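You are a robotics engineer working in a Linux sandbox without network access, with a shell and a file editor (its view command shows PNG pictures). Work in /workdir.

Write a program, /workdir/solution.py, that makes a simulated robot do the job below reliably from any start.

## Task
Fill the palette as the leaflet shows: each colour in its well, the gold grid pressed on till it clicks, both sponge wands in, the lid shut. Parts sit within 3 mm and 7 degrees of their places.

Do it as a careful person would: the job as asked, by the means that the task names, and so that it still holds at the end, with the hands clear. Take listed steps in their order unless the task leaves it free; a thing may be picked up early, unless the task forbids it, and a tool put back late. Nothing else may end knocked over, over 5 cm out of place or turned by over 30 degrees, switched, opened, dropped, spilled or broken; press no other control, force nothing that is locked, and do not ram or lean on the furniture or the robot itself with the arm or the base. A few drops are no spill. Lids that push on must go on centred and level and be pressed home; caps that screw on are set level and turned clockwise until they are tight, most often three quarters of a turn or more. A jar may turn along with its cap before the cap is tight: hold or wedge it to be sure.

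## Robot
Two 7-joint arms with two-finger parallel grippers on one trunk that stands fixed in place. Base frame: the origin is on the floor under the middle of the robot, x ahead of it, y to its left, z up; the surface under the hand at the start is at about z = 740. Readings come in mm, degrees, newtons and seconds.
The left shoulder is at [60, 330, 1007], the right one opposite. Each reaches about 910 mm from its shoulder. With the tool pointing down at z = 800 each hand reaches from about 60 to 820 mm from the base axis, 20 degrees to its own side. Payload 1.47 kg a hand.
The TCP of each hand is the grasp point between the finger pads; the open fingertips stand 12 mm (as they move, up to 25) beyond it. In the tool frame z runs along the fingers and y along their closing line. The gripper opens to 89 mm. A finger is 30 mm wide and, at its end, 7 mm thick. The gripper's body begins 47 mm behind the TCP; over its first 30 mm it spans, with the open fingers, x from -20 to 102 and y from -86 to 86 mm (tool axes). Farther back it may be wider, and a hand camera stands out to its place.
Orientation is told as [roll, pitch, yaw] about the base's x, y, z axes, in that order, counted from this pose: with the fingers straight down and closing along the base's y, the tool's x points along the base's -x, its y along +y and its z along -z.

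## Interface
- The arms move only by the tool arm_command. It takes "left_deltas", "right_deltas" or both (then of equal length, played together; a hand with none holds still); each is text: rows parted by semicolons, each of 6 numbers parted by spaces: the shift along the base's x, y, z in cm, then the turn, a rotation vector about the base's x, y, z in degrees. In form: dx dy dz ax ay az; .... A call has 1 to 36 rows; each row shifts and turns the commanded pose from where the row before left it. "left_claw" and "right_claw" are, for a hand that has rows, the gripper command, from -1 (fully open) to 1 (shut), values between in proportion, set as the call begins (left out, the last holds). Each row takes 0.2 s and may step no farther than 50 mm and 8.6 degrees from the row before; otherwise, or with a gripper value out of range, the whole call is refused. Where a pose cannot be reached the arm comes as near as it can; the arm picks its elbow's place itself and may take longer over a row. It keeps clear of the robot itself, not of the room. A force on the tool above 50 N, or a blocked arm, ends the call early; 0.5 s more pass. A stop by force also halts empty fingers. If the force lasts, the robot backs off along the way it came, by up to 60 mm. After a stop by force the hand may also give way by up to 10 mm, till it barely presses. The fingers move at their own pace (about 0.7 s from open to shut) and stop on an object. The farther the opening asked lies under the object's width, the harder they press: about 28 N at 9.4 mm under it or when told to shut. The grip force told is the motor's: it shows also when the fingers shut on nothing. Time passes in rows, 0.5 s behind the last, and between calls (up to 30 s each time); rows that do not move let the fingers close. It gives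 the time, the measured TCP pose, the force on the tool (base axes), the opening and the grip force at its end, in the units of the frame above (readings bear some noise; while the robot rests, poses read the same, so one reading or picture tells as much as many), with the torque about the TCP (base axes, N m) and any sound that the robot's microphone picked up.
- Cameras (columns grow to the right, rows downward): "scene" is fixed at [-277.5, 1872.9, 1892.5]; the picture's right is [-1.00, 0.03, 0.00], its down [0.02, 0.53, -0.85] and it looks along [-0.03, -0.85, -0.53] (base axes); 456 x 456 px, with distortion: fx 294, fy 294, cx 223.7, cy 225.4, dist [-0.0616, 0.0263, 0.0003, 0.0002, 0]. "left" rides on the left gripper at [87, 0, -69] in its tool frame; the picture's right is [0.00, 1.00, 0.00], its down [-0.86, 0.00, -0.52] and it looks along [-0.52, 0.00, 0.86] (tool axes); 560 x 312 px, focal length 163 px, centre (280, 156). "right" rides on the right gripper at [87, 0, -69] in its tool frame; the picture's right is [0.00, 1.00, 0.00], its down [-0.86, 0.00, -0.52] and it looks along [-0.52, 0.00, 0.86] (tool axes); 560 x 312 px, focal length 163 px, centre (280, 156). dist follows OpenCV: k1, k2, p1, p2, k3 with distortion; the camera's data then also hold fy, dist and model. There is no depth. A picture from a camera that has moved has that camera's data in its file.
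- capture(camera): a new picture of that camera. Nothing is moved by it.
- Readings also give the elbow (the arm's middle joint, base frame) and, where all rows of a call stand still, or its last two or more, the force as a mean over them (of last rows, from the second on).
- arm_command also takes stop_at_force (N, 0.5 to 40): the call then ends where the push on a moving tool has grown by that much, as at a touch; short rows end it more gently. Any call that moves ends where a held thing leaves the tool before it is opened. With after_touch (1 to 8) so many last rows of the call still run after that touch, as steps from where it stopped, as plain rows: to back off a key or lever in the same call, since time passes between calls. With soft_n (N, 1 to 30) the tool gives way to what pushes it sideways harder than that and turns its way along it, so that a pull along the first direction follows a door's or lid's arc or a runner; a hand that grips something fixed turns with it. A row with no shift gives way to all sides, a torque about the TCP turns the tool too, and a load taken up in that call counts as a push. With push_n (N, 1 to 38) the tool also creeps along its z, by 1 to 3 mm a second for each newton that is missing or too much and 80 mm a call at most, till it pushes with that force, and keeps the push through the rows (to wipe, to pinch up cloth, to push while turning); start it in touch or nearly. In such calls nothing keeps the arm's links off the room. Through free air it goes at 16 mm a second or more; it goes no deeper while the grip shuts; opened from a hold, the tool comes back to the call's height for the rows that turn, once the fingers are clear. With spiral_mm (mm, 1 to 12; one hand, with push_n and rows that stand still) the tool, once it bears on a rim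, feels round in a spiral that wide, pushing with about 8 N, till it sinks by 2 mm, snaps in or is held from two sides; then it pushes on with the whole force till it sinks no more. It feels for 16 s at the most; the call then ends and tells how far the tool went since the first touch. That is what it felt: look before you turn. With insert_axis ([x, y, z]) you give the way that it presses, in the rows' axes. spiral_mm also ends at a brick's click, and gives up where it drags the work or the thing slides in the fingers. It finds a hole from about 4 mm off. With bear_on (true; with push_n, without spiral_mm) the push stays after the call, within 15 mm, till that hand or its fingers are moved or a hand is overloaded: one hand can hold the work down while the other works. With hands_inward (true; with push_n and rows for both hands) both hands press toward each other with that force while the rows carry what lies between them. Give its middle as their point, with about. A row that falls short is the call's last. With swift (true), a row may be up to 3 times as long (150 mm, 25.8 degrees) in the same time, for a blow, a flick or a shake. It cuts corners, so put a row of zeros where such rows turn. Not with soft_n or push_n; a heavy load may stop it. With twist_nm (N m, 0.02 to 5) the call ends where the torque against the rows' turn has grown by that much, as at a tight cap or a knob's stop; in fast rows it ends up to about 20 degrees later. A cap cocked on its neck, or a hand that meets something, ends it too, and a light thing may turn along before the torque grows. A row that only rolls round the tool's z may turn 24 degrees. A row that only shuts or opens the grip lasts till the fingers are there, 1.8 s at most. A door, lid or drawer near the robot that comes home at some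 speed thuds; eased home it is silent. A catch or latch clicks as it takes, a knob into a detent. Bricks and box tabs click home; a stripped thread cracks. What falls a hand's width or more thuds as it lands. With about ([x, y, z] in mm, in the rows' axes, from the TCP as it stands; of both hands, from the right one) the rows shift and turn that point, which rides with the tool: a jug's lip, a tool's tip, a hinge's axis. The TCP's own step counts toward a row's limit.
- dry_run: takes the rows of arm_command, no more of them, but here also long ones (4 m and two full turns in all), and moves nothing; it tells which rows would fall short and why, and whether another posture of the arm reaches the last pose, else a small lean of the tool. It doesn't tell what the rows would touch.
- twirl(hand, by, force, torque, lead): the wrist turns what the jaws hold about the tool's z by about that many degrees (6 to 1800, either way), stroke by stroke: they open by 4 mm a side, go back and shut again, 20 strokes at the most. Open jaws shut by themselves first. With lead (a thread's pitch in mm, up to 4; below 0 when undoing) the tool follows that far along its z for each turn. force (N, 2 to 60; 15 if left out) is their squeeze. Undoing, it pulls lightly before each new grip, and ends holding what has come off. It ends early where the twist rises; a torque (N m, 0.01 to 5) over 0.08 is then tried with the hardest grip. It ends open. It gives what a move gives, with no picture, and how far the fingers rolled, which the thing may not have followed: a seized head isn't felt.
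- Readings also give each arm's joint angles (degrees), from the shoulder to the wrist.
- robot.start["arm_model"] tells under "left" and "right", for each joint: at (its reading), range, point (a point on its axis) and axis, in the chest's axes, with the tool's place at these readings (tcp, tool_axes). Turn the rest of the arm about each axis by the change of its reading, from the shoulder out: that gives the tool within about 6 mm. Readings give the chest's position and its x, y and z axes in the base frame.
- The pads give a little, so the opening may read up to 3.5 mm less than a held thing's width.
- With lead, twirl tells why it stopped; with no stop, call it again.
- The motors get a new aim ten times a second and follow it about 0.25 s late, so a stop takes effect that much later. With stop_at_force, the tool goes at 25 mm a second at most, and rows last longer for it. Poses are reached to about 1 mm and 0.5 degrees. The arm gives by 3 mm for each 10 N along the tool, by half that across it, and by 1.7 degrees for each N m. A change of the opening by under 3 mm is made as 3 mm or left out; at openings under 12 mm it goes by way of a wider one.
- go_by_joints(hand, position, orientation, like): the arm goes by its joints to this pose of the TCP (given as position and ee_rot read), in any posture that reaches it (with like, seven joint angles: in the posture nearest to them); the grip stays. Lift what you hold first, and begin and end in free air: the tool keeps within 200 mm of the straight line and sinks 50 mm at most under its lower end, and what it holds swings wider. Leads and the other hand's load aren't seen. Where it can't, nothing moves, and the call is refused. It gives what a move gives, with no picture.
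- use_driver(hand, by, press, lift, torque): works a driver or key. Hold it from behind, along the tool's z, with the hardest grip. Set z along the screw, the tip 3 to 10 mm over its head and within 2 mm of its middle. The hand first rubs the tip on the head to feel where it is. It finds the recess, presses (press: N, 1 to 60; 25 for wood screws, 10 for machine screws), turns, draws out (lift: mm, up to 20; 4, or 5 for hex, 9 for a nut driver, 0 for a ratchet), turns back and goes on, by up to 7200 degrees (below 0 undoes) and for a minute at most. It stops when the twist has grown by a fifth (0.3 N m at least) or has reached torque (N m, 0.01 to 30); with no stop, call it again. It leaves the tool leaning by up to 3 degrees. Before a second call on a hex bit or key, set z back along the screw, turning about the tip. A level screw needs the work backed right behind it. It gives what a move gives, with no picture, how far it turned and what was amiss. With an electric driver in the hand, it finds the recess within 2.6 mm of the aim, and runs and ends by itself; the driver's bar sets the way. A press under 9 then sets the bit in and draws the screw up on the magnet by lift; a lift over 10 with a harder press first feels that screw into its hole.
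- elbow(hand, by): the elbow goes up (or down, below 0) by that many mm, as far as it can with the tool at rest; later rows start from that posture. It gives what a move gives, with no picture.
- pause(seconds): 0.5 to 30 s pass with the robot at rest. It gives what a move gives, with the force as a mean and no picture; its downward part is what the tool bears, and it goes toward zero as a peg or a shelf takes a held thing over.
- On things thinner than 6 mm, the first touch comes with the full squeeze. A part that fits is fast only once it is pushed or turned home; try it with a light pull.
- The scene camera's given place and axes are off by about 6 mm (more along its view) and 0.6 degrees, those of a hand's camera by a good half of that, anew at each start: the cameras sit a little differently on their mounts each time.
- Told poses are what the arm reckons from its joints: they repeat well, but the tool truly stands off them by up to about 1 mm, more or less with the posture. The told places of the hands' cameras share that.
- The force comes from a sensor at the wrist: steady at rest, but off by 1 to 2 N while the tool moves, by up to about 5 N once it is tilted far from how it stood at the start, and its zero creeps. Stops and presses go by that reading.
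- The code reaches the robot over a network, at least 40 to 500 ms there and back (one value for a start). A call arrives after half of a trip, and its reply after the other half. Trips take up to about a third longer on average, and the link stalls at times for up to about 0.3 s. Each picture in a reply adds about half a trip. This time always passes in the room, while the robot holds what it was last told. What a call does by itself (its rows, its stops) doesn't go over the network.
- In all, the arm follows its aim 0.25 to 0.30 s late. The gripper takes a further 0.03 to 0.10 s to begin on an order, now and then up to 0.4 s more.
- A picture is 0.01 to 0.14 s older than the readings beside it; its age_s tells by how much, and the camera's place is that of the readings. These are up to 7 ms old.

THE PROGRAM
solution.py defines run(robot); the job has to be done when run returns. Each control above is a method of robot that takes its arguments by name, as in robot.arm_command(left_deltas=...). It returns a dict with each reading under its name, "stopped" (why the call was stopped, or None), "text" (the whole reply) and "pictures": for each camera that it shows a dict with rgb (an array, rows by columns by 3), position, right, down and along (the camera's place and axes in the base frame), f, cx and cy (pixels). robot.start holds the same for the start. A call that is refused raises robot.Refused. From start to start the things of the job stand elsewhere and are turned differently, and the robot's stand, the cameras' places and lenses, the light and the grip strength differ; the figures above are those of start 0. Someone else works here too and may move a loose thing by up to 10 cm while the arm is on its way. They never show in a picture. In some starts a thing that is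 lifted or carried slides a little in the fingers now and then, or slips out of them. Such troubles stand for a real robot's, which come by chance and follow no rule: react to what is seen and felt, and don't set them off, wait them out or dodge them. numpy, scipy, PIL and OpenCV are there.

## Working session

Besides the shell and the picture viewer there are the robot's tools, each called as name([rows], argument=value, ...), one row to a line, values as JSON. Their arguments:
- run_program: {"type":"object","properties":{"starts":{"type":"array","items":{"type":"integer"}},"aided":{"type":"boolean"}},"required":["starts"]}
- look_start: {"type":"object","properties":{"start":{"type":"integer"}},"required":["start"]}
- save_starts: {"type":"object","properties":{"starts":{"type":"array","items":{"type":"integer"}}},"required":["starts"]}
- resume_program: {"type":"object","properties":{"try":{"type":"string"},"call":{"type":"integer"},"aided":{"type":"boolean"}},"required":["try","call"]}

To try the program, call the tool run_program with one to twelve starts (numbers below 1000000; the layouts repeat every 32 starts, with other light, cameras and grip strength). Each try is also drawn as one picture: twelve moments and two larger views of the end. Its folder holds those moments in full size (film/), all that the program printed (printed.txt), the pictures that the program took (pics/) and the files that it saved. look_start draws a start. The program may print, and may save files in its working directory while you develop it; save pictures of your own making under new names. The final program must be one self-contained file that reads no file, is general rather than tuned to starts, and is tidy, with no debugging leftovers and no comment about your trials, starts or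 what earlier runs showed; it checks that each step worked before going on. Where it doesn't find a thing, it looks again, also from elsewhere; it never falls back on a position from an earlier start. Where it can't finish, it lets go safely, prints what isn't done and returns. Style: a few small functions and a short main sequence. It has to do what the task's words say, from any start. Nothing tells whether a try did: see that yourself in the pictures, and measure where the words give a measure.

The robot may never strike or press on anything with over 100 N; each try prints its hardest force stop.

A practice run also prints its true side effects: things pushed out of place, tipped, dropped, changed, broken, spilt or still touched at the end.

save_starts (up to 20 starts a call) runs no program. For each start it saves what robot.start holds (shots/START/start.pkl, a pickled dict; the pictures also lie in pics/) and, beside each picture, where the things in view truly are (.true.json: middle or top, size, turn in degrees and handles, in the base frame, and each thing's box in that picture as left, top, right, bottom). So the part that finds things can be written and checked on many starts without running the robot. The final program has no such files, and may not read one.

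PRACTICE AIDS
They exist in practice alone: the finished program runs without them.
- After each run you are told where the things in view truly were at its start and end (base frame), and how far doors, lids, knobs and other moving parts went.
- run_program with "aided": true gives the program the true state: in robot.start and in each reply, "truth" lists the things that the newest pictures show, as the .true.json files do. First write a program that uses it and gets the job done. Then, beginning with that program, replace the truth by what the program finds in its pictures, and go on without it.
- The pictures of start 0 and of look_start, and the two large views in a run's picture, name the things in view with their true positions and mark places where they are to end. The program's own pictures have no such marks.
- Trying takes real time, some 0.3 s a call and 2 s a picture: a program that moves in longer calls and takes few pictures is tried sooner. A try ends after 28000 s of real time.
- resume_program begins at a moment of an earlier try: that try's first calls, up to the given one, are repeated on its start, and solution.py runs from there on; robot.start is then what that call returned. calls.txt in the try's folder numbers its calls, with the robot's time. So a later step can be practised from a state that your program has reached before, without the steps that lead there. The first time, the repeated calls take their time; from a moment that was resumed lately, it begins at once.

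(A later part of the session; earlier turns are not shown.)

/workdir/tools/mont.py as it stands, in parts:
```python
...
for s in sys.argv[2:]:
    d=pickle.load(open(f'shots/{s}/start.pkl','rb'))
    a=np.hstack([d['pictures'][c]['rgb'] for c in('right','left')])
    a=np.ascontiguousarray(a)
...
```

```bash
cd /workdir; cat > tools/truth.py <<'E'
import json
def truth(s):
    T={}
    for c in('left','right','scene'):
        for t in json.load(open(f'/workdir/shots/{s}/pics/000_{c}.true.json'))['things']:
            t.pop('box',None)
            T[json.dumps(t)]=t
    return list(T.values())
E
python3 - <<'E'
import sys; sys.path.insert(0,'tools')
from truth import *
for s in range(32):
    print('start',s)
    for t in truth(s):
        if 'size' not in t or 'case' in t['name'] or 'lid' in t['name']: print('  ',t)
E
```

```text
start 0
   {'name': 'palette case', 'centre': [622.0, -70.0, 754.0], 'size': [122.0, 163.0, 21.0], 'yaw': -90.0, 'tilt': 0, 'foot_top_z': [744.0, 765.0]}
start 1
   {'name': 'palette lid', 'centre': [681.0, -120.0, 839.0], 'handles': [[712.0, -120.0, 915.0]], 'moves': 'turns', 'axis': [0.0, 1.0, 0.0], 'pivot': [651.0, -120.0, 762.0], 'now': 112.0, 'shut_open': [0.0, 112.0]}
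start 2
   {'name': 'palette case', 'centre': [622.0, -70.0, 754.0], 'size': [122.0, 163.0, 21.0], 'yaw': -90.0, 'tilt': 0, 'foot_top_z': [744.0, 765.0]}
   {'name': 'palette lid', 'centre': [731.0, -70.0, 839.0], 'handles': [[762.0, -70.0, 915.0]], 'moves': 'turns', 'axis': [0.0, 1.0, 0.0], 'pivot': [701.0, -70.0, 762.0], 'now': 112.0, 'shut_open': [0.0, 112.0]}
start 3
start 4
   {'name': 'palette case', 'centre': [572.0, -120.0, 754.0], 'size': [122.0, 163.0, 21.0], 'yaw': -90.0, 'tilt': 0, 'foot_top_z': [744.0, 765.0]}
   {'name': 'palette lid', 'centre': [681.0, -120.0, 839.0], 'handles': [[712.0, -120.0, 915.0]], 'moves': 'turns', 'axis': [0.0, 1.0, 0.0], 'pivot': [651.0, -120.0, 762.0], 'now': 112.0, 'shut_open': [0.0, 112.0]}
start 5
   {'name': 'palette case', 'centre': [622.0, -70.0, 754.0], 'size': [122.0, 163.0, 21.0], 'yaw': -90.0, 'tilt': 0, 'foot_top_z': [744.0, 765.0]}
   {'name': 'palette lid', 'centre': [731.0, -70.0, 839.0], 'handles': [[762.0, -70.0, 915.0]], 'moves': 'turns', 'axis': [0.0, 1.0, 0.0], 'pivot': [701.0, -70.0, 762.0], 'now': 112.0, 'shut_open': [0.0, 112.0]}
start 6
start 7
start 8
   {'name': 'palette lid', 'centre': [631.0, -70.0, 839.0], 'handles': [[662.0, -70.0, 915.0]], 'moves': 'turns', 'axis': [0.0, 1.0, 0.0], 'pivot': [601.0, -70.0, 762.0], 'now': 112.0, 'shut_open': [0.0, 112.0]}
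   {'name': 'palette case', 'centre': [522.0, -70.0, 754.0], 'size': [122.0, 163.0, 21.0], 'yaw': -90.0, 'tilt': 0, 'foot_top_z': [744.0, 765.0]}
start 9
   {'name': 'palette case', 'centre': [622.0, -70.0, 754.0], 'size': [122.0, 163.0, 21.0], 'yaw': -90.0, 'tilt': 0, 'foot_top_z': [744.0, 765.0]}
start 10
   {'name': 'palette lid', 'centre': [631.0, -120.0, 839.0], 'handles': [[662.0, -120.0, 915.0]], 'moves': 'turns', 'axis': [0.0, 1.0, 0.0], 'pivot': [601.0, -120.0, 762.0], 'now': 112.0, 'shut_open': [0.0, 112.0]}
   {'name': 'palette case', 'centre': [522.0, -120.0, 754.0], 'size': [122.0, 163.0, 21.0], 'yaw': -90.0, 'tilt': 0, 'foot_top_z': [744.0, 765.0]}
start 11
   {'name': 'palette lid', 'centre': [531.0, -70.0, 839.0], 'handles': [[562.0, -70.0, 915.0]], 'moves': 'turns', 'axis': [0.0, 1.0, 0.0], 'pivot': [501.0, -70.0, 762.0], 'now': 112.0, 'shut_open': [0.0, 112.0]}
   {'name': 'palette case', 'centre': [422.0, -70.0, 754.0], 'size': [122.0, 163.0, 21.0], 'yaw': -90.0, 'tilt': 0, 'foot_top_z': [744.0, 765.0]}
start 12
start 13
   {'name': 'palette lid', 'centre': [631.0, -70.0, 839.0], 'handles': [[662.0, -70.0, 915.0]], 'moves': 'turns', 'axis': [0.0, 1.0, 0.0], 'pivot': [601.0, -70.0, 762.0], 'now': 112.0, 'shut_open': [0.0, 112.0]}
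   {'name': 'palette case', 'centre': [522.0, -70.0, 754.0], 'size': [122.0, 163.0, 21.0], 'yaw': -90.0, 'tilt': 0, 'foot_top_z': [744.0, 765.0]}
start 14
   {'name': 'palette lid', 'centre': [631.0, -70.0, 839.0], 'handles': [[662.0, -70.0, 915.0]], 'moves': 'turns', 'axis': [0.0, 1.0, 0.0], 'pivot': [601.0, -70.0, 762.0], 'now': 112.0, 'shut_open': [0.0, 112.0]}
   {'name': 'palette case', 'centre': [522.0, -70.0, 754.0], 'size': [122.0, 163.0, 21.0], 'yaw': -90.0, 'tilt': 0, 'foot_top_z': [744.0, 765.0]}
start 15
   {'name': 'palette lid', 'centre': [531.0, -70.0, 839.0], 'handles': [[562.0, -70.0, 915.0]], 'moves': 'turns', 'axis': [0.0, 1.0, 0.0], 'pivot': [501.0, -70.0, 762.0], 'now': 112.0, 'shut_open': [0.0, 112.0]}
   {'name': 'palette case', 'centre': [422.0, -70.0, 754.0], 'size': [122.0, 163.0, 21.0], 'yaw': -90.0, 'tilt': 0, 'foot_top_z': [744.0, 765.0]}
start 16
   {'name': 'palette lid', 'centre': [631.0, -70.0, 839.0], 'handles': [[662.0, -70.0, 915.0]], 'moves': 'turns', 'axis': [0.0, 1.0, 0.0], 'pivot': [601.0, -70.0, 762.0], 'now': 112.0, 'shut_open': [0.0, 112.0]}
start 17
   {'name': 'palette case', 'centre': [572.0, -120.0, 754.0], 'size': [122.0, 163.0, 21.0], 'yaw': -90.0, 'tilt': 0, 'foot_top_z': [744.0, 765.0]}
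   {'name': 'palette lid', 'centre': [681.0, -120.0, 839.0], 'handles': [[712.0, -120.0, 915.0]], 'moves': 'turns', 'axis': [0.0, 1.0, 0.0], 'pivot': [651.0, -120.0, 762.0], 'now': 112.0, 'shut_open': [0.0, 112.0]}
start 18
   {'name': 'palette lid', 'centre': [631.0, -70.0, 839.0], 'handles': [[662.0, -70.0, 915.0]], 'moves': 'turns', 'axis': [0.0, 1.0, 0.0], 'pivot': [601.0, -70.0, 762.0], 'now': 112.0, 'shut_open': [0.0, 112.0]}
   {'name': 'palette case', 'centre': [522.0, -70.0, 754.0], 'size': [122.0, 163.0, 21.0], 'yaw': -90.0, 'tilt': 0, 'foot_top_z': [744.0, 765.0]}
start 19
   {'name': 'palette lid', 'centre': [631.0, -70.0, 839.0], 'handles': [[662.0, -70.0, 915.0]], 'moves': 'turns', 'axis': [0.0, 1.0, 0.0], 'pivot': [601.0, -70.0, 762.0], 'now': 112.0, 'shut_open': [0.0, 112.0]}
   {'name': 'palette case', 'centre': [522.0, -70.0, 754.0], 'size': [122.0, 163.0, 21.0], 'yaw': -90.0, 'tilt': 0, 'foot_top_z': [744.0, 765.0]}
start 20
start 21
   {'name': 'palette lid', 'centre': [631.0, -70.0, 839.0], 'handles': [[662.0, -70.0, 915.0]], 'moves': 'turns', 'axis': [0.0, 1.0, 0.0], 'pivot': [601.0, -70.0, 762.0], 'now': 112.0, 'shut_open': [0.0, 112.0]}
   {'name': 'palette case', 'centre': [522.0, -70.0, 754.0], 'size': [122.0, 163.0, 21.0], 'yaw': -90.0, 'tilt': 0, 'foot_top_z': [744.0, 765.0]}
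start 22
   {'name': 'palette lid', 'centre': [631.0, -70.0, 839.0], 'handles': [[662.0, -70.0, 915.0]], 'moves': 'turns', 'axis': [0.0, 1.0, 0.0], 'pivot': [601.0, -70.0, 762.0], 'now': 112.0, 'shut_open': [0.0, 112.0]}
   {'name': 'palette case', 'centre': [522.0, -70.0, 754.0], 'size': [122.0, 163.0, 21.0], 'yaw': -90.0, 'tilt': 0, 'foot_top_z': [744.0, 765.0]}
start 23
start 24
   {'name': 'palette lid', 'centre': [631.0, -70.0, 839.0], 'handles': [[662.0, -70.0, 915.0]], 'moves': 'turns', 'axis': [0.0, 1.0, 0.0], 'pivot': [601.0, -70.0, 762.0], 'now': 112.0, 'shut_open': [0.0, 112.0]}
   {'name': 'palette case', 'centre': [522.0, -70.0, 754.0], 'size': [122.0, 163.0, 21.0], 'yaw': -90.0, 'tilt': 0, 'foot_top_z': [744.0, 765.0]}
start 25
   {'name': 'palette lid', 'centre': [681.0, -120.0, 839.0], 'handles': [[712.0, -120.0, 915.0]], 'moves': 'turns', 'axis': [0.0, 1.0, 0.0], 'pivot': [651.0, -120.0, 762.0], 'now': 112.0, 'shut_open': [0.0, 112.0]}
   {'name': 'palette case', 'centre': [572.0, -120.0, 754.0], 'size': [122.0, 163.0, 21.0], 'yaw': -90.0, 'tilt': 0, 'foot_top_z': [744.0, 765.0]}
start 26
start 27
   {'name': 'palette lid', 'centre': [631.0, -70.0, 839.0], 'handles': [[662.0, -70.0, 915.0]], 'moves': 'turns', 'axis': [0.0, 1.0, 0.0], 'pivot': [601.0, -70.0, 762.0], 'now': 112.0, 'shut_open': [0.0, 112.0]}
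   {'name': 'palette case', 'centre': [522.0, -70.0, 754.0], 'size': [122.0, 163.0, 21.0], 'yaw': -90.0, 'tilt': 0, 'foot_top_z': [744.0, 765.0]}
start 28
   {'name': 'palette case', 'centre': [622.0, -120.0, 754.0], 'size': [122.0, 163.0, 21.0], 'yaw': -90.0, 'tilt': 0, 'foot_top_z': [744.0, 765.0]}
   {'name': 'palette lid', 'centre': [731.0, -120.0, 839.0], 'handles': [[762.0, -120.0, 915.0]], 'moves': 'turns', 'axis': [0.0, 1.0, 0.0], 'pivot': [701.0, -120.0, 762.0], 'now': 112.0, 'shut_open': [0.0, 112.0]}
start 29
   {'name': 'palette case', 'centre': [572.0, -70.0, 754.0], 'size': [122.0, 163.0, 21.0], 'yaw': -90.0, 'tilt': 0, 'foot_top_z': [744.0, 765.0]}
   {'name': 'palette lid', 'centre': [681.0, -70.0, 839.0], 'handles': [[712.0, -70.0, 915.0]], 'moves': 'turns', 'axis': [0.0, 1.0, 0.0], 'pivot': [651.0, -70.0, 762.0], 'now': 112.0, 'shut_open': [0.0, 112.0]}
start 30
   {'name': 'palette lid', 'centre': [631.0, -70.0, 839.0], 'handles': [[662.0, -70.0, 915.0]], 'moves': 'turns', 'axis': [0.0, 1.0, 0.0], 'pivot': [601.0, -70.0, 762.0], 'now': 112.0, 'shut_open': [0.0, 112.0]}
   {'name': 'palette case', 'centre': [522.0, -70.0, 754.0], 'size': [122.0, 163.0, 21.0], 'yaw': -90.0, 'tilt': 0, 'foot_top_z': [744.0, 765.0]}
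start 31
```

View /workdir/runs/002_start1/pics/000_left.png

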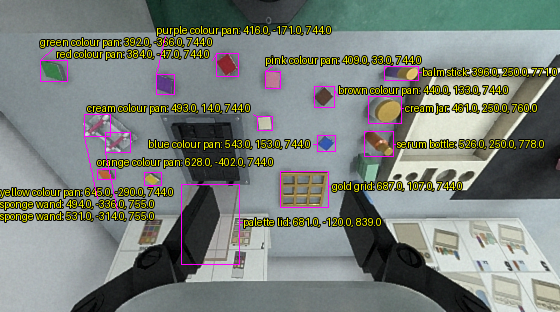

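```bash
cd /workdir; cat > tools/lay.py <<'E'
import sys; sys.path.insert(0,'tools')
from truth import *
import cv2,numpy as np,pickle
COL=dict(cream=(235,225,190),yellow=(240,200,30),orange=(240,120,30),pink=(240,140,180),red=(200,30,40),brown=(110,60,40),green=(40,150,70),blue=(40,90,210),purple=(120,50,160))
ims=[]
S=0.5
for s in range(32):
    im=np.full((330,420,3),170,np.uint8)
    def P(x,y): return (int((350-y)*S),int((900-x)*S))
    def rect(c,a,b,yaw,col,th=-1):
        r=np.radians(yaw);u=np.array([np.cos(r),np.sin(r)]);v=np.array([-u[1],u[0]])
        pts=np.array([P(*(np.array(c[:2])+i*a/2*u+j*b/2*v)) for i,j in((1,1),(1,-1),(-1,-1),(-1,1))])
        if th<0: cv2.fillPoly(im,[pts],col)
        else: cv2.polylines(im,[pts],True,col,th)
    T=truth(s); names=[t['name'] for t in T]
    bal=[t for t in T if t['name']=='balm stick'][0]['centre']
    case=[bal[0]+176,bal[1]-370]
    rect(case,163,122,0,(20,20,20))
    rect([case[0]+110,case[1]],62,122,0,(255,200,200),1)
    for t in T:
        n=t['name']
        if 'pan' in n: rect(t['centre'],28,28,t['yaw'],COL[n.split()[0]])
        elif 'wand' in n: rect(t['centre'],8,87,t['yaw'],(255,0,150))
        elif 'grid' in n: rect(t['centre'],122,122,t['yaw'],(200,160,40),2)
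        elif 'size' in t and 'case' not in n: rect(t['centre'],t['size'][0],t['size'][1],t['yaw'],(0,0,0),1)
        elif 'case' in n: assert t['centre'][:2]==case,(t,case)
    d=pickle.load(open(f'shots/{s}/start.pkl','rb'))
    for h in('left','right'): cv2.circle(im,P(*d[h+'_position'][:2]),3,(255,255,255),-1)
    cv2.putText(im,f'{s} case {case} n{sum("pan" in n for n in names)}',(5,320),0,0.5,(0,0,0),1)
    cv2.rectangle(im,(0,0),(419,329),(0,0,0),1)
    ims.append(im)
    print(s,case,d['left_position'],d['right_position'],sorted(set(n for n in names if 'pan' not in n)), d['pictures']['scene']['position'], d['pictures']['left']['f'], d['chest position'])
for k in range(2):
    cv2.imwrite(f'view/lay{k}.png',np.vstack([np.hstack(ims[16*k+4*i:16*k+4*i+4]) for i in range(4)])[...,::-1])
E
python3 tools/lay.py
```

```text
0 [622.0, -70.0] [451.7, 101.1, 1030.1] [410.1, -295.3, 1040.1] ['balm stick', 'cream jar', 'gold grid', 'palette case', 'serum bottle', 'sponge wand'] [-277.5 1872.9 1892.5] 162.6 [-0.1, -0.1, 1006.9]
1 [572.0, -120.0] [461.4, 45.9, 1009.2] [382.1, -374.7, 1078.6] ['balm stick', 'cream jar', 'gold grid', 'palette lid', 'serum bottle', 'sponge wand'] [-670.7 2028.3 2228.4] 162.6 [0.1, 0.0, 1007.1]
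2 [622.0, -70.0] [389.9, 39.9, 1060.0] [377.9, -267.3, 1061.3] ['balm stick', 'cream jar', 'gold grid', 'palette case', 'palette lid', 'sponge wand'] [  11.8 1292.6 2050.8] 162.6 [0.1, 0.0, 1007.0]
3 [572.0, -70.0] [442.9, 133.6, 1063.8] [430.0, -263.1, 1001.8] ['applicator rest', 'balm stick', 'cream jar', 'gold grid', 'serum bottle', 'sponge wand'] [-869.5 2378.5 1455.4] 162.6 [0.2, 0.0, 1007.0]
4 [572.0, -120.0] [389.2, 39.5, 1087.9] [428.2, -312.1, 1005.6] ['applicator rest', 'balm stick', 'gold grid', 'palette case', 'palette lid', 'sponge wand'] [-663.5 2041.1 2239.3] 162.6 [0.1, -0.0, 1006.9]
5 [622.0, -70.0] [458.6, 61.5, 998.6] [391.2, -247.1, 1053.9] ['balm stick', 'cream jar', 'gold grid', 'palette case', 'palette lid', 'sponge wand'] [-526.5 2363.6 1717.8] 162.6 [-0.0, -0.0, 1007.0]
6 [522.0, -70.0] [436.1, 154.5, 993.6] [480.3, -234.2, 1009.9] ['applicator rest', 'balm stick', 'cream jar', 'gold grid', 'serum bottle', 'sponge wand'] [-907.3 2741.5 2034.4] 162.6 [-0.1, -0.1, 1006.9]
7 [522.0, -170.0] [388.4, 50.4, 1063.5] [428.6, -438.2, 1053.2] ['applicator rest', 'balm stick', 'cream jar', 'gold grid', 'serum bottle', 'sponge wand'] [-301.5 1782.7 1862.8] 162.6 [0.2, -0.0, 1007.0]Traceback (most recent call last):
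  File "/workdir/tools/lay.py", line 16, in <module>
    bal=[t for t in T if t['name']=='balm stick'][0]['centre']
        ~~~~~~~~~~~~~~~~~~~~~~~~~~~~~~~~~~~~~~~~~^^^
IndexError: list index out of range
```

View /workdir/view/lay0.png

```text
The path /workdir/view/lay0.png does not exist. Please provide a valid path.
```

View /workdir/view/lay1.png

```text
The path /workdir/view/lay1.png does not exist. Please provide a valid path.
```

```bash
cd /workdir; python3 - <<'E'
import re
s=open('tools/lay.py').read()
s=s.replace("""    bal=[t for t in T if t['name']=='balm stick'][0]['centre']
    case=[bal[0]+176,bal[1]-370]
""","""    case=[0,0]
    for t in T:
        c=t['centre']
        if t['name']=='balm stick': case=[c[0]+176,c[1]-370]
        if t['name']=='palette lid': case=[c[0]-109,c[1]]
        if t['name']=='palette case': case=c[:2]
        if t['name']=='applicator rest' : print(t)
""")
open('tools/lay.py','w').write(s)
E
python3 tools/lay.py
```

```text
0 [622.0, -70.0] [451.7, 101.1, 1030.1] [410.1, -295.3, 1040.1] ['balm stick', 'cream jar', 'gold grid', 'palette case', 'serum bottle', 'sponge wand'] [-277.5 1872.9 1892.5] 162.6 [-0.1, -0.1, 1006.9]
1 [572.0, -120.0] [461.4, 45.9, 1009.2] [382.1, -374.7, 1078.6] ['balm stick', 'cream jar', 'gold grid', 'palette lid', 'serum bottle', 'sponge wand'] [-670.7 2028.3 2228.4] 162.6 [0.1, 0.0, 1007.1]
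2 [622.0, -70.0] [389.9, 39.9, 1060.0] [377.9, -267.3, 1061.3] ['balm stick', 'cream jar', 'gold grid', 'palette case', 'palette lid', 'sponge wand'] [  11.8 1292.6 2050.8] 162.6 [0.1, 0.0, 1007.0]
{'name': 'applicator rest', 'centre': [644.0, -304.0, 748.0], 'size': [70.0, 80.0, 16.0], 'yaw': -61.0, 'tilt': 0, 'foot_top_z': [740.0, 756.0]}
3 [572.0, -70.0] [442.9, 133.6, 1063.8] [430.0, -263.1, 1001.8] ['applicator rest', 'balm stick', 'cream jar', 'gold grid', 'serum bottle', 'sponge wand'] [-869.5 2378.5 1455.4] 162.6 [0.2, 0.0, 1007.0]
{'name': 'applicator rest', 'centre': [596.0, -361.0, 748.0], 'size': [70.0, 80.0, 16.0], 'yaw': -94.0, 'tilt': 0, 'foot_top_z': [740.0, 756.0]}
4 [572.0, -120.0] [389.2, 39.5, 1087.9] [428.2, -312.1, 1005.6] ['applicator rest', 'balm stick', 'gold grid', 'palette case', 'palette lid', 'sponge wand'] [-663.5 2041.1 2239.3] 162.6 [0.1, -0.0, 1006.9]
5 [622.0, -70.0] [458.6, 61.5, 998.6] [391.2, -247.1, 1053.9] ['balm stick', 'cream jar', 'gold grid', 'palette case', 'palette lid', 'sponge wand'] [-526.5 2363.6 1717.8] 162.6 [-0.0, -0.0, 1007.0]
{'name': 'applicator rest', 'centre': [557.0, -278.0, 748.0], 'size': [70.0, 80.0, 16.0], 'yaw': -94.0, 'tilt': 0, 'foot_top_z': [740.0, 756.0]}
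6 [522.0, -70.0] [436.1, 154.5, 993.6] [480.3, -234.2, 1009.9] ['applicator rest', 'balm stick', 'cream jar', 'gold grid', 'serum bottle', 'sponge wand'] [-907.3 2741.5 2034.4] 162.6 [-0.1, -0.1, 1006.9]
{'name': 'applicator rest', 'centre': [585.0, -373.0, 748.0], 'size': [70.0, 80.0, 16.0], 'yaw': -85.0, 'tilt': 0, 'foot_top_z': [740.0, 756.0]}
7 [522.0, -170.0] [388.4, 50.4, 1063.5] [428.6, -438.2, 1053.2] ['applicator rest', 'balm stick', 'cream jar', 'gold grid', 'serum bottle', 'sponge wand'] [-301.5 1782.7 1862.8] 162.6 [0.2, -0.0, 1007.0]
8 [522.0, -70.0] [455.0, 87.1, 978.1] [384.3, -259.2, 980.2] ['cream jar', 'gold grid', 'palette case', 'palette lid', 'serum bottle', 'sponge wand'] [ -33.8 1364.6 1990.6] 162.6 [0.0, -0.0, 1007.1]
{'name': 'applicator rest', 'centre': [620.0, -226.0, 748.0], 'size': [70.0, 80.0, 16.0], 'yaw': -92.0, 'tilt': 0, 'foot_top_z': [740.0, 756.0]}
9 [622.0, -70.0] [376.1, 109.7, 1063.7] [344.3, -186.7, 1007.1] ['applicator rest', 'balm stick', 'cream jar', 'gold grid', 'palette case', 'sponge wand'] [-542.8 1876.4 1844.1] 162.6 [-0.1, 0.1, 1007.0]
10 [522.0, -120.0] [463.0, 8.1, 1075.6] [279.2, -369.6, 1038.7] ['cream jar', 'gold grid', 'palette case', 'palette lid', 'serum bottle', 'sponge wand'] [-110.1 1339.6 1969.7] 162.6 [-0.0, 0.1, 1007.1]
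{'name': 'applicator rest', 'centre': [566.0, -254.0, 748.0], 'size': [70.0, 80.0, 16.0], 'yaw': -73.0, 'tilt': 0, 'foot_top_z': [740.0, 756.0]}
11 [422.0, -70.0] [388.5, 47.0, 1052.2] [451.0, -408.5, 1009.5] ['applicator rest', 'gold grid', 'palette case', 'palette lid', 'serum bottle', 'sponge wand'] [-316.1 1711.9 2107. ] 162.6 [0.0, -0.0, 1007.1]
{'name': 'applicator rest', 'centre': [586.0, -333.0, 748.0], 'size': [70.0, 80.0, 16.0], 'yaw': -70.0, 'tilt': 0, 'foot_top_z': [740.0, 756.0]}
12 [572.0, -120.0] [389.8, 37.6, 1048.1] [503.0, -392.5, 1071.1] ['applicator rest', 'balm stick', 'cream jar', 'gold grid', 'serum bottle', 'sponge wand'] [-1376.2  2679.5  1411.8] 162.6 [0.1, 0.1, 1006.8]
13 [522.0, -70.0] [454.6, 90.4, 1026.6] [415.1, -335.3, 1032.1] ['cream jar', 'gold grid', 'palette case', 'palette lid', 'serum bottle', 'sponge wand'] [-990.2 2864.5 1584.3] 162.6 [-0.1, 0.2, 1007.0]
14 [522.0, -70.0] [420.4, 194.1, 1059.1] [427.3, -177.4, 1022.4] ['balm stick', 'gold grid', 'palette case', 'palette lid', 'serum bottle', 'sponge wand'] [-1219.7  2708.1  1856.6] 162.6 [-0.1, -0.0, 1007.1]
{'name': 'applicator rest', 'centre': [535.0, -280.0, 748.0], 'size': [70.0, 80.0, 16.0], 'yaw': -106.0, 'tilt': 0, 'foot_top_z': [740.0, 756.0]}
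15 [422.0, -70.0] [451.9, 98.3, 990.5] [441.1, -372.2, 1054.7] ['applicator rest', 'cream jar', 'gold grid', 'palette case', 'palette lid', 'serum bottle', 'soap carton', 'sponge wand', 'toner bottle'] [-384.6 2004.3 1610.4] 162.6 [-0.1, -0.1, 1007.0]
16 [522.0, -70.0] [436.1, 155.4, 1022.4] [424.9, -183.4, 1042.0] ['balm stick', 'cream jar', 'gold grid', 'palette lid', 'serum bottle', 'sponge wand'] [-215.8 1670.1 1469.4] 162.6 [0.1, 0.0, 1007.1]
{'name': 'applicator rest', 'centre': [517.0, -281.0, 748.0], 'size': [70.0, 80.0, 16.0], 'yaw': -71.0, 'tilt': 0, 'foot_top_z': [740.0, 756.0]}
17 [572.0, -120.0] [461.4, 37.1, 990.7] [419.1, -347.8, 1009.5] ['applicator rest', 'gold grid', 'palette case', 'palette lid', 'serum bottle', 'sponge wand'] [-483.4 2269.  1853.5] 162.6 [0.1, -0.3, 1007.1]
18 [522.0, -70.0] [462.7, -10.6, 987.0] [376.3, -378.8, 1066.8] ['cream jar', 'gold grid', 'palette case', 'palette lid', 'serum bottle', 'sponge wand'] [-918.5 2889.2 1515.7] 162.6 [0.1, -0.1, 1006.8]
19 [522.0, -70.0] [458.1, 62.2, 982.8] [377.5, -267.9, 1073.3] ['cream jar', 'gold grid', 'palette case', 'palette lid', 'serum bottle', 'sponge wand'] [-304.7 2075.6 2301.5] 162.6 [0.1, -0.1, 1006.8]
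20 [572.0, -120.0] [435.4, 157.1, 1049.9] [440.0, -302.4, 1043.9] ['balm stick', 'cream jar', 'gold grid', 'serum bottle', 'soap carton', 'sponge wand'] [-1096.1  2779.2  1575.9] 162.6 [-0.1, 0.2, 1007.1]
21 [522.0, -70.0] [525.6, 12.3, 1052.0] [398.0, -384.8, 1087.9] ['gold grid', 'palette case', 'palette lid', 'serum bottle', 'sponge wand', 'toner bottle'] [-258.2 1709.6 2125.7] 162.6 [-0.1, 0.0, 1007.0]
{'name': 'applicator rest', 'centre': [661.0, -194.0, 748.0], 'size': [70.0, 80.0, 16.0], 'yaw': -114.0, 'tilt': 0, 'foot_top_z': [740.0, 756.0]}
22 [522.0, -70.0] [456.6, 74.7, 1039.1] [477.6, -239.0, 984.6] ['applicator rest', 'gold grid', 'palette case', 'palette lid', 'serum bottle', 'sponge wand'] [-319.6 1584.8 1684. ] 162.6 [-0.0, -0.0, 1006.8]
{'name': 'applicator rest', 'centre': [684.0, -330.0, 748.0], 'size': [70.0, 80.0, 16.0], 'yaw': -85.0, 'tilt': 0, 'foot_top_z': [740.0, 756.0]}
23 [622.0, -120.0] [480.7, 94.7, 1086.3] [509.7, -393.0, 990.2] ['applicator rest', 'balm stick', 'cream jar', 'gold grid', 'serum bottle', 'sponge wand'] [-447.6 1907.9 1658.3] 162.6 [-0.1, -0.1, 1007.0]
{'name': 'applicator rest', 'centre': [467.0, -285.0, 748.0], 'size': [70.0, 80.0, 16.0], 'yaw': -129.0, 'tilt': 0, 'foot_top_z': [740.0, 756.0]}
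24 [522.0, -70.0] [451.3, 102.3, 1008.0] [451.0, -286.0, 1000.7] ['applicator rest', 'gold grid', 'palette case', 'palette lid', 'serum bottle', 'sponge wand'] [-1235.2  2826.4  1426.3] 162.6 [0.0, -0.0, 1006.9]
{'name': 'applicator rest', 'centre': [639.0, -312.0, 748.0], 'size': [70.0, 80.0, 16.0], 'yaw': -94.0, 'tilt': 0, 'foot_top_z': [740.0, 756.0]}
25 [572.0, -120.0] [462.8, -9.1, 1017.5] [454.6, -451.3, 984.9] ['applicator rest', 'gold grid', 'palette case', 'palette lid', 'serum bottle', 'sponge wand'] [-119.2 1806.9 1903. ] 162.6 [0.1, 0.1, 1007.0]
26 [622.0, -70.0] [444.6, 130.3, 980.3] [426.6, -179.3, 1042.5] ['balm stick', 'cream jar', 'gold grid', 'serum bottle', 'soap carton', 'sponge wand'] [ -93.1 1379.3 1992.3] 162.6 [0.0, -0.0, 1007.1]
27 [522.0, -70.0] [454.4, 89.0, 980.4] [497.1, -356.9, 1084.8] ['cream jar', 'gold grid', 'palette case', 'palette lid', 'serum bottle', 'sponge wand'] [-537.  2127.7 2197.7] 162.6 [-0.0, 0.0, 1006.9]
{'name': 'applicator rest', 'centre': [687.0, -338.0, 748.0], 'size': [70.0, 80.0, 16.0], 'yaw': -101.0, 'tilt': 0, 'foot_top_z': [740.0, 756.0]}
28 [622.0, -120.0] [388.8, 44.7, 1082.0] [437.2, -305.6, 998.9] ['applicator rest', 'balm stick', 'gold grid', 'palette case', 'palette lid', 'sponge wand'] [-153.8 1684.9 2088.5] 162.6 [0.0, 0.0, 1007.0]
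29 [572.0, -70.0] [378.5, 99.5, 1068.9] [408.7, -217.2, 1041.1] ['balm stick', 'cream jar', 'gold grid', 'palette case', 'palette lid', 'sponge wand'] [-522.4 2400.4 1657.7] 162.6 [0.2, -0.1, 1006.9]
{'name': 'applicator rest', 'centre': [618.0, -261.0, 748.0], 'size': [70.0, 80.0, 16.0], 'yaw': -99.0, 'tilt': 0, 'foot_top_z': [740.0, 756.0]}
30 [522.0, -70.0] [447.9, 116.5, 1030.8] [474.8, -244.9, 1008.5] ['applicator rest', 'gold grid', 'palette case', 'palette lid', 'serum bottle', 'sponge wand'] [-222.5 1961.4 1705.8] 162.6 [-0.2, -0.0, 1007.0]
31 [622.0, -70.0] [441.2, 139.6, 1000.8] [399.2, -233.7, 1048.3] ['balm stick', 'cream jar', 'gold grid', 'serum bottle', 'soap carton', 'sponge wand'] [-217.7 1552.5 1670.6] 162.6 [0.0, 0.0, 1007.1]
```

View /workdir/view/lay0.png

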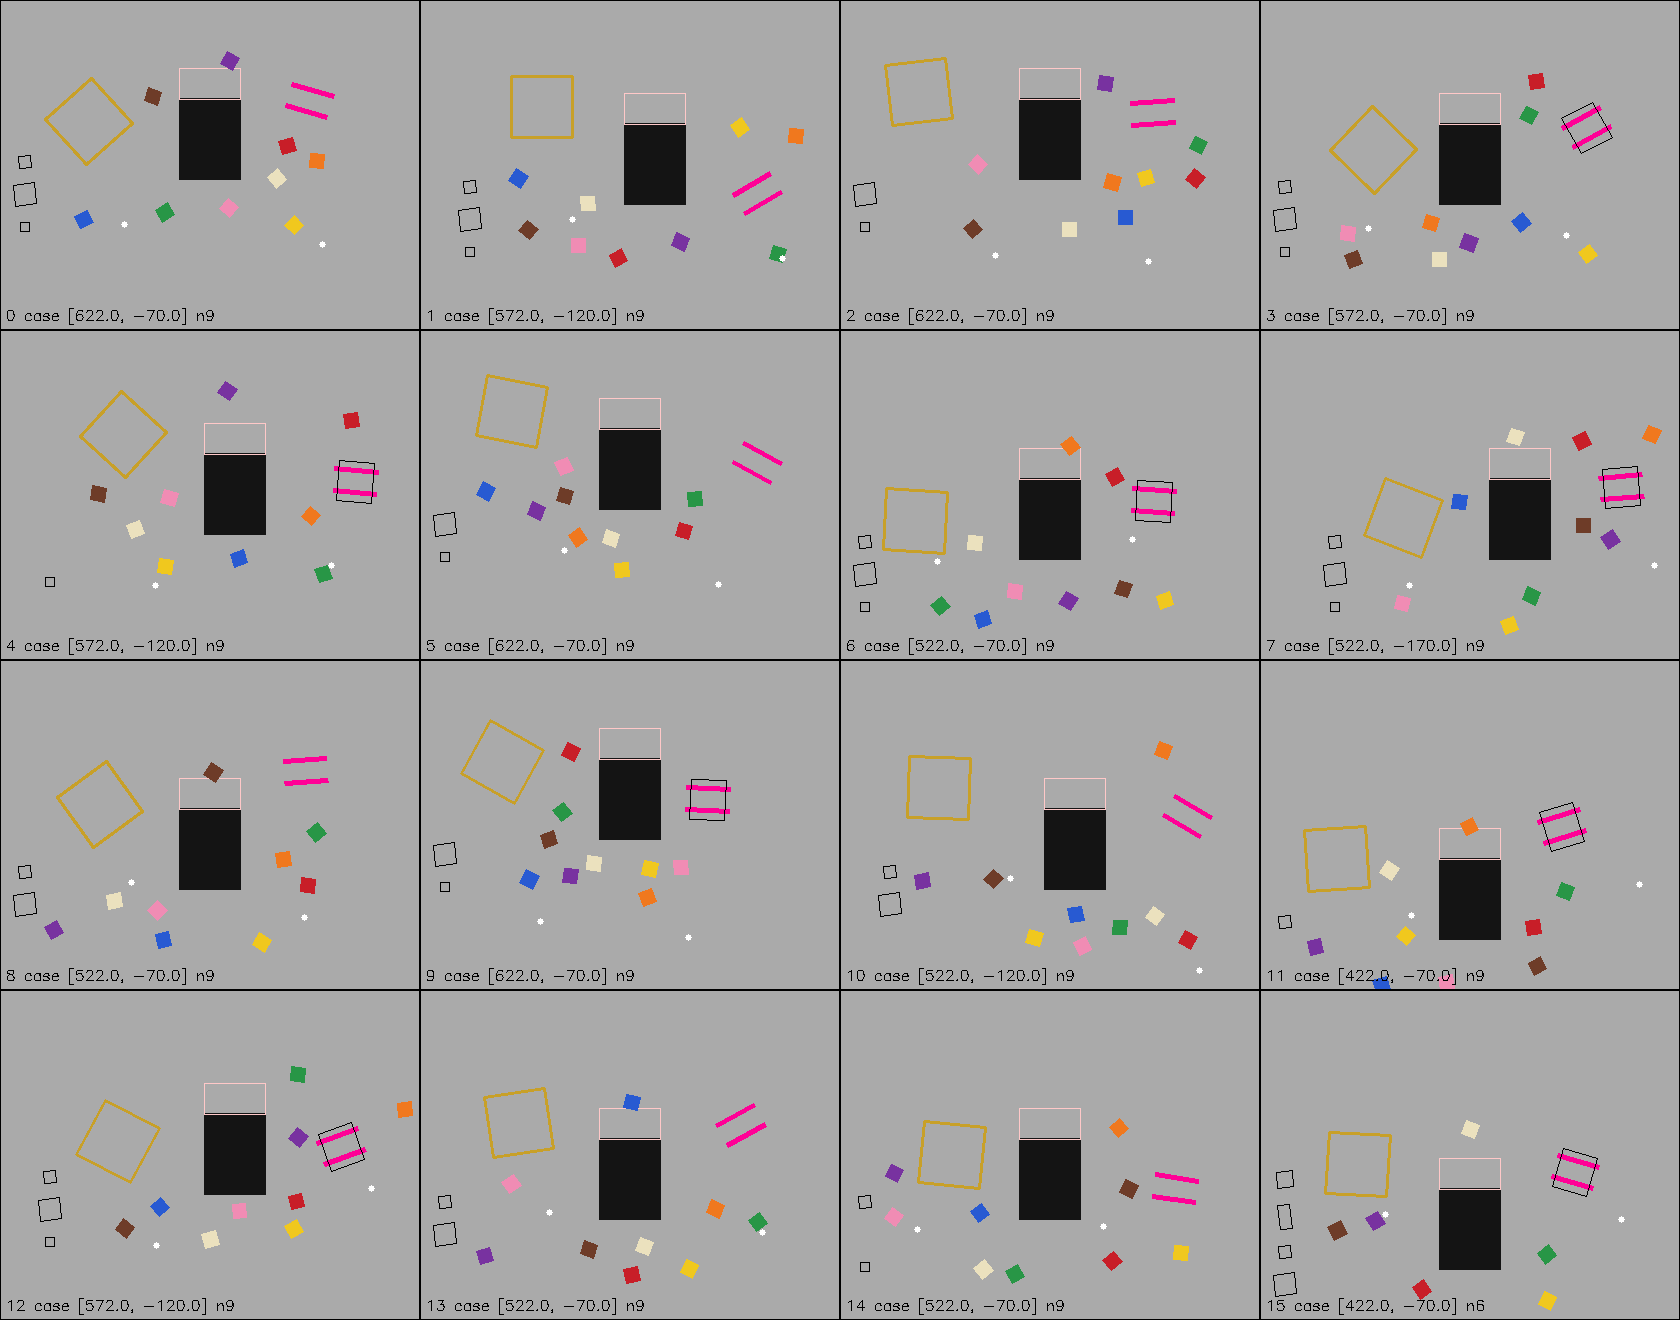

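View /workdir/view/lay1.png

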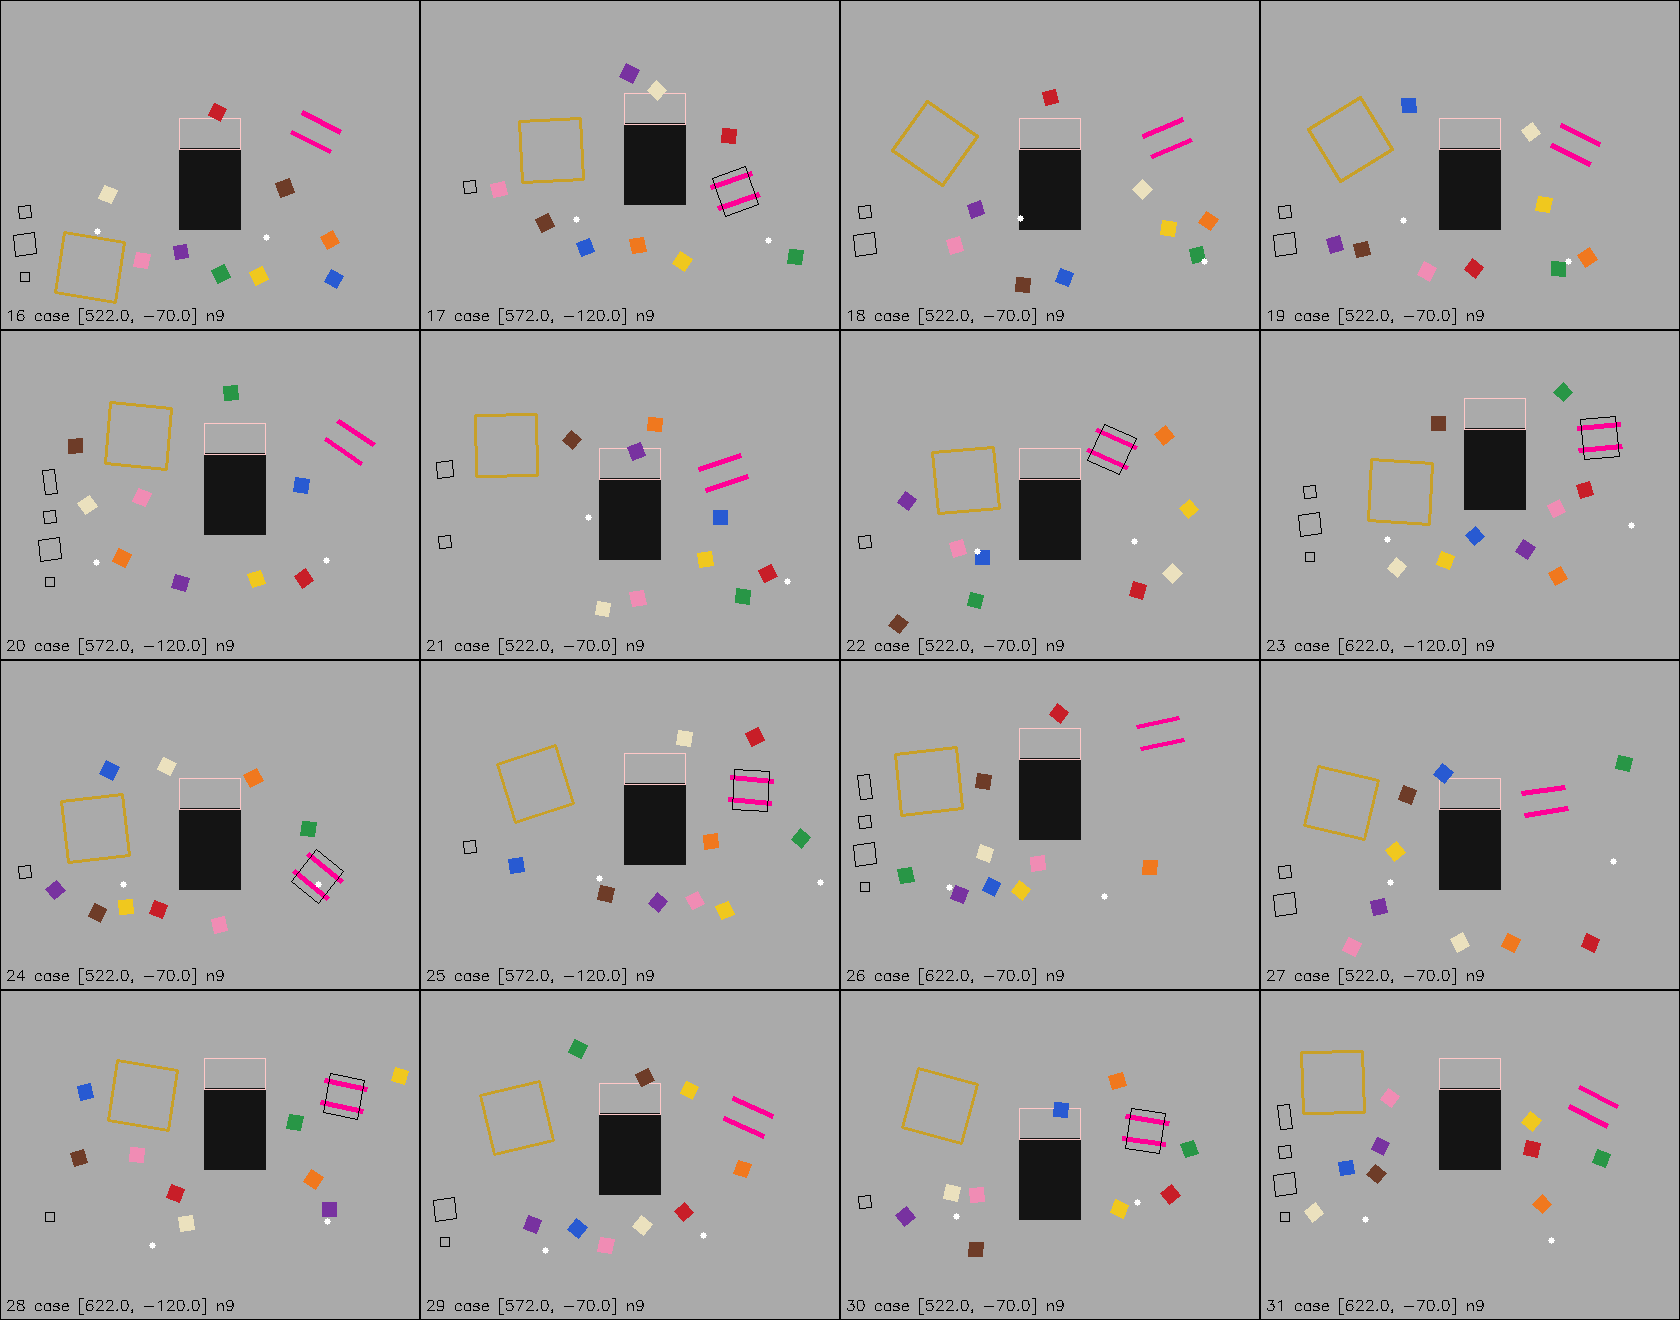

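```bash
cd /workdir; cat > dev.py <<'E'
import numpy as np, cv2, pickle, os
from scipy.spatial.transform import Rotation as Rot
R0=np.diag([-1.,1,-1])
def ori(roll=0,pitch=0,yaw=0): return Rot.from_euler('xyz',[roll,pitch,yaw],degrees=True).as_matrix()@R0
class Arm:
    def __init__(s,robot,side,sh):
        s.robot=robot;s.side=side;s.sh=sh
    @property
    def r(s): return s.sh['r']
    @property
    def p(s): return np.array(s.r[s.side+'_position'],float)
    @property
    def R(s): return ori(*s.r[s.side+'_ee_rot'])
    @property
    def F(s): return np.array(s.r[s.side+'_contact_force'],float)
    @property
    def w(s): return s.r[s.side+'_grip_width']
    def info(s,tag=''):
        r=s.r;k=s.side
        print(tag,k,'t',r['clock'],r[k+'_position'],r[k+'_ee_rot'],'F',r[k+'_contact_force'],'T',r[k+'_torque'],'w',r[k+'_grip_width'],r[k+'_gripper_force'],'J',r[k+'_joint angles'],'stop',r['stopped'],{a:b for a,b in r.items() if 'sound' in a})
    def rows(s,rows,claw=None,**kw):
        txt='; '.join(' '.join(f'{v:.4f}' for v in r) for r in rows)
        a={s.side+'_deltas':txt}
        if claw is not None: a[s.side+'_claw']=claw
        s.sh['r']=s.robot.arm_command(**a,**kw)
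        return s.r
    def go(s,p,R=None,step=40,claw=None,**kw):
        R=s.R if R is None else R
        d=np.array(p,float)-s.p; rv=Rot.from_matrix(R@s.R.T).as_rotvec(degrees=True)
        n=int(max(1,np.ceil(np.linalg.norm(d)/step),np.ceil(np.linalg.norm(rv)/8)))
        return s.rows([[*(d/n/10),*(rv/n)]]*n,claw,**kw)
    def grip(s,w,n=4):
        return s.rows([[0]*6]*n,float(np.clip(1-2*w/89,-1,1)))
    def snap(s,name):
        r=s.robot.capture(camera=s.side)
        pic=dict(r['pictures'][s.side]); pic['tcp']=s.p; pic['R']=s.R; pic['w']=s.w; pic['truth']=r.get('truth')
        pickle.dump(pic,open(name+'.pkl','wb'))
        return pic
def arms(robot):
    sh={'r':robot.start}
    return Arm(robot,'left',sh),Arm(robot,'right',sh)
E
cat > solution.py <<'E'
import sys,time,os; sys.path.insert(0,'/workdir')
from dev import *
def run(robot):
    print(os.getcwd())
    L,R=arms(robot)
    print(robot.start.get('truth'))
    t=time.time()
    L.go([400,330,1030],ori()); L.info(); print(L.r['text']); print(L.r.keys(), L.r['pictures'].keys(),time.time()-t)
    c=np.array([622,-70,0])
    R.go(c+[-60,0,950],ori()); R.info(); R.snap('a')
    R.go(c+[-20,0,860],ori()); R.info(); R.snap('b')
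    R.go(c+[-20,0,810],ori()); R.info(); R.snap('c')
    R.go(c+[-80,0,800],ori()); R.info(); R.snap('d')
    R.go(c+[-80,0,960],ori()); R.info();
    R.go(c+[60,-120,980],ori(0,-40,0)); R.info(); R.snap('e')
    R.go(c+[140,-120,950],ori(0,-40,0)); R.info(); R.snap('f')
    R.go(c+[140,-120,1050],ori(0,-40,0)); R.info(); R.snap('g')
    R.go(c+[0,-190,950],ori(0,0,0)); R.info(); 
    R.go([690,-270,810],ori(0,0,0)); R.info(); R.snap('h')
    L.go([650,172,830],ori()); L.info(); L.snap('i')
    r=robot.capture(camera='scene'); print(r['text'])
E
```

```text
(no output)
```

run_program(starts=[0], aided=true)

```text
start 0: the program ran to its end; ended at 29 s after 22 calls; force stops 0; side effects: none; picture: runs/004_start0/film.png
truly, at the start (base frame, mm): cream colour pan middle [543.0, -204.0, 744.0], turned 132.0 degrees; yellow colour pan middle [450.0, -238.0, 744.0], turned -135.0 degrees; orange colour pan middle [578.0, -284.0, 744.0], turned 174.0 degrees; pink colour pan middle [484.0, -108.0, 744.0], turned -43.0 degrees; red colour pan middle [608.0, -225.0, 744.0], turned -74.0 degrees; brown colour pan middle [707.0, 44.0, 744.0], turned 72.0 degrees; green colour pan middle [475.0, 20.0, 744.0], turned 121.0 degrees; blue colour pan middle [461.0, 182.0, 744.0], turned 26.0 degrees; purple colour pan middle [778.0, -110.0, 744.0], turned -31.0 degrees; sponge wand middle [677.0, -263.0, 755.0], turned 164.0 degrees; sponge wand middle [719.0, -276.0, 755.0], turned 164.0 degrees; gold grid middle [657.0, 172.0, 744.0], turned 132.0 degrees; balm stick middle [446.0, 300.0, 771.0], turned -84.0 degrees; cream jar middle [511.0, 300.0, 760.0], turned -84.0 degrees; serum bottle middle [576.0, 300.0, 778.0], turned -84.0 degrees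; palette case middle [622.0, -70.0, 754.0], turned -90.0 degrees
truly, at the end (base frame, mm): orange colour pan middle [578.0, -284.0, 744.0], turned 174.0 degrees; red colour pan middle [608.0, -225.0, 744.0], turned -74.0 degrees; brown colour pan middle [707.0, 44.0, 744.0], turned 72.0 degrees; purple colour pan middle [778.0, -110.0, 744.0], turned -31.0 degrees; sponge wand middle [677.0, -263.0, 755.0], turned 164.0 degrees; sponge wand middle [719.0, -276.0, 755.0], turned 164.0 degrees; gold grid middle [657.0, 172.0, 744.0], turned 132.0 degrees; applicator rest middle [698.0, -269.0, 748.0], turned -106.0 degrees; soap carton middle [646.0, 300.0, 765.0], turned -84.0 degrees; toner bottle middle [721.0, 300.0, 785.0], turned -84.0 degrees; serum bottle middle [576.0, 300.0, 778.0], turned -84.0 degrees; cream jar middle [511.0, 300.0, 760.0], turned -84.0 degrees; palette lid middle [731.0, -70.0, 839.0], turned to 112.0 degrees (shut 0.0, open 112.0); palette case middle [622.0, -70.0, 754.0], turned -90.0 degrees; balm stick middle [446.0, 300.0, 771.0], turned -84.0 degrees; leaflet middle [939.0, -109.0, 873.0], turned -90.0 degrees
truly, parts that move: palette lid turns from 0 (shut) to 112 (open) degrees: 112 at the start, 112 to 112 on the way, 112 at the end
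oints allow a turn about the tool's z of: [70.0, -360.0]
chest position: [0.0, -0.2, 1006.9]
chest axes: [[1.0, 0.0, -0.0001], [0.0, 1.0, 0.0001], [0.0001, -0.0001, 1.0]]
dict_keys(['stopped', 'text', 'clock', 'left_position', 'left_ee_rot', 'left_contact_force', 'left_torque', 'left_grip_width', 'left_gripper_force', 'left_joint angles', 'left_elbow', 'right_position', 'right_ee_rot', 'right_contact_force', 'right_torque', 'right_grip_width', 'right_gripper_force', 'right_joint angles', 'right_elbow', "left joints allow a turn about the tool's z of", 'chest position', 'chest axes', 'truth', 'pictures']) dict_keys([]) 1.4018480777740479
 right t 5.1 [561.8, -69.8, 949.4] [0.1, -0.2, 0.0] F [-0.3, -0.1, -0.1] T [0.02, -0.04, 0.0] w 88.8 0.0 J [-95.8, -54.0, 94.0, 91.7, 54.1, 85.5, 175.1] stop None {}
 right t 7.7 [601.9, -69.4, 860.0] [-0.1, 0.1, 0.1] F [0.0, -0.2, 0.3] T [0.02, 0.0, 0.0] w 88.8 0.0 J [-105.0, -61.9, 103.5, 87.8, 60.8, 79.3, 173.3] stop None {}
 right t 9.4 [602.2, -70.6, 810.6] [-0.1, 0.1, 0.0] F [-0.3, -0.2, -0.1] T [0.02, -0.04, 0.0] w 88.8 0.0 J [-105.6, -65.5, 106.8, 89.7, 64.3, 75.0, 171.9] stop None {}
 right t 11.0 [541.8, -69.9, 799.8] [0.2, -0.2, -0.1] F [-0.4, -0.5, -0.3] T [0.04, -0.04, 0.0] w 88.8 0.0 J [-93.1, -62.7, 104.4, 104.8, 66.0, 70.5, 169.7] stop None {}
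 right t 13.2 [542.1, -70.0, 960.0] [-0.3, 0.1, -0.1] F [0.0, -0.1, -0.5] T [0.02, 0.01, 0.0] w 88.8 0.0 J [-91.4, -52.9, 91.1, 94.8, 52.8, 86.4, 175.5] stop None {}
 right t 15.3 [681.7, -190.2, 980.0] [0.4, -39.8, -0.2] F [-0.5, 0.2, -0.4] T [0.0, -0.07, -0.04] w 88.8 0.2 J [-94.3, -55.9, 92.4, 111.0, 79.1, 40.5, 147.9] stop None {}
 right t 17.2 [762.6, -189.7, 949.0] [-0.5, -39.8, 0.4] F [-0.7, 0.6, -0.4] T [-0.03, -0.12, -0.06] w 88.8 0.1 J [-112.2, -62.5, 102.1, 93.0, 80.8, 41.2, 150.7] stop None {}
 right t 19.8 [761.3, -188.8, 1050.9] [0.4, -40.4, -0.2] F [-0.3, 0.3, 0.0] T [-0.01, -0.02, -0.04] w 88.8 0.0 J [-111.8, -57.1, 94.0, 87.3, 72.0, 50.1, 157.0] stop None {}
 right t 22.4 [622.4, -259.3, 950.3] [0.2, -0.1, 0.3] F [-0.1, 1.3, -0.1] T [-0.14, -0.01, 0.0] w 88.8 0.0 J [-116.8, -52.3, 95.9, 91.2, 52.4, 84.6, 155.5] stop None {}
 right t 24.8 [690.4, -271.4, 809.7] [0.0, 0.0, -0.4] F [-0.5, -0.4, 0.0] T [0.06, -0.08, 0.0] w 88.8 0.1 J [-132.4, -66.9, 110.1, 79.9, 62.9, 76.0, 155.6] stop None {}
 left t 28.0 [650.6, 172.4, 829.8] [0.1, 0.1, 0.0] F [0.2, 0.0, -0.3] T [0.0, 0.01, 0.0] w 88.8 0.1 J [21.1, 35.7, -7.6, 90.5, 5.4, 54.3, -168.3] stop None {}
taken
```

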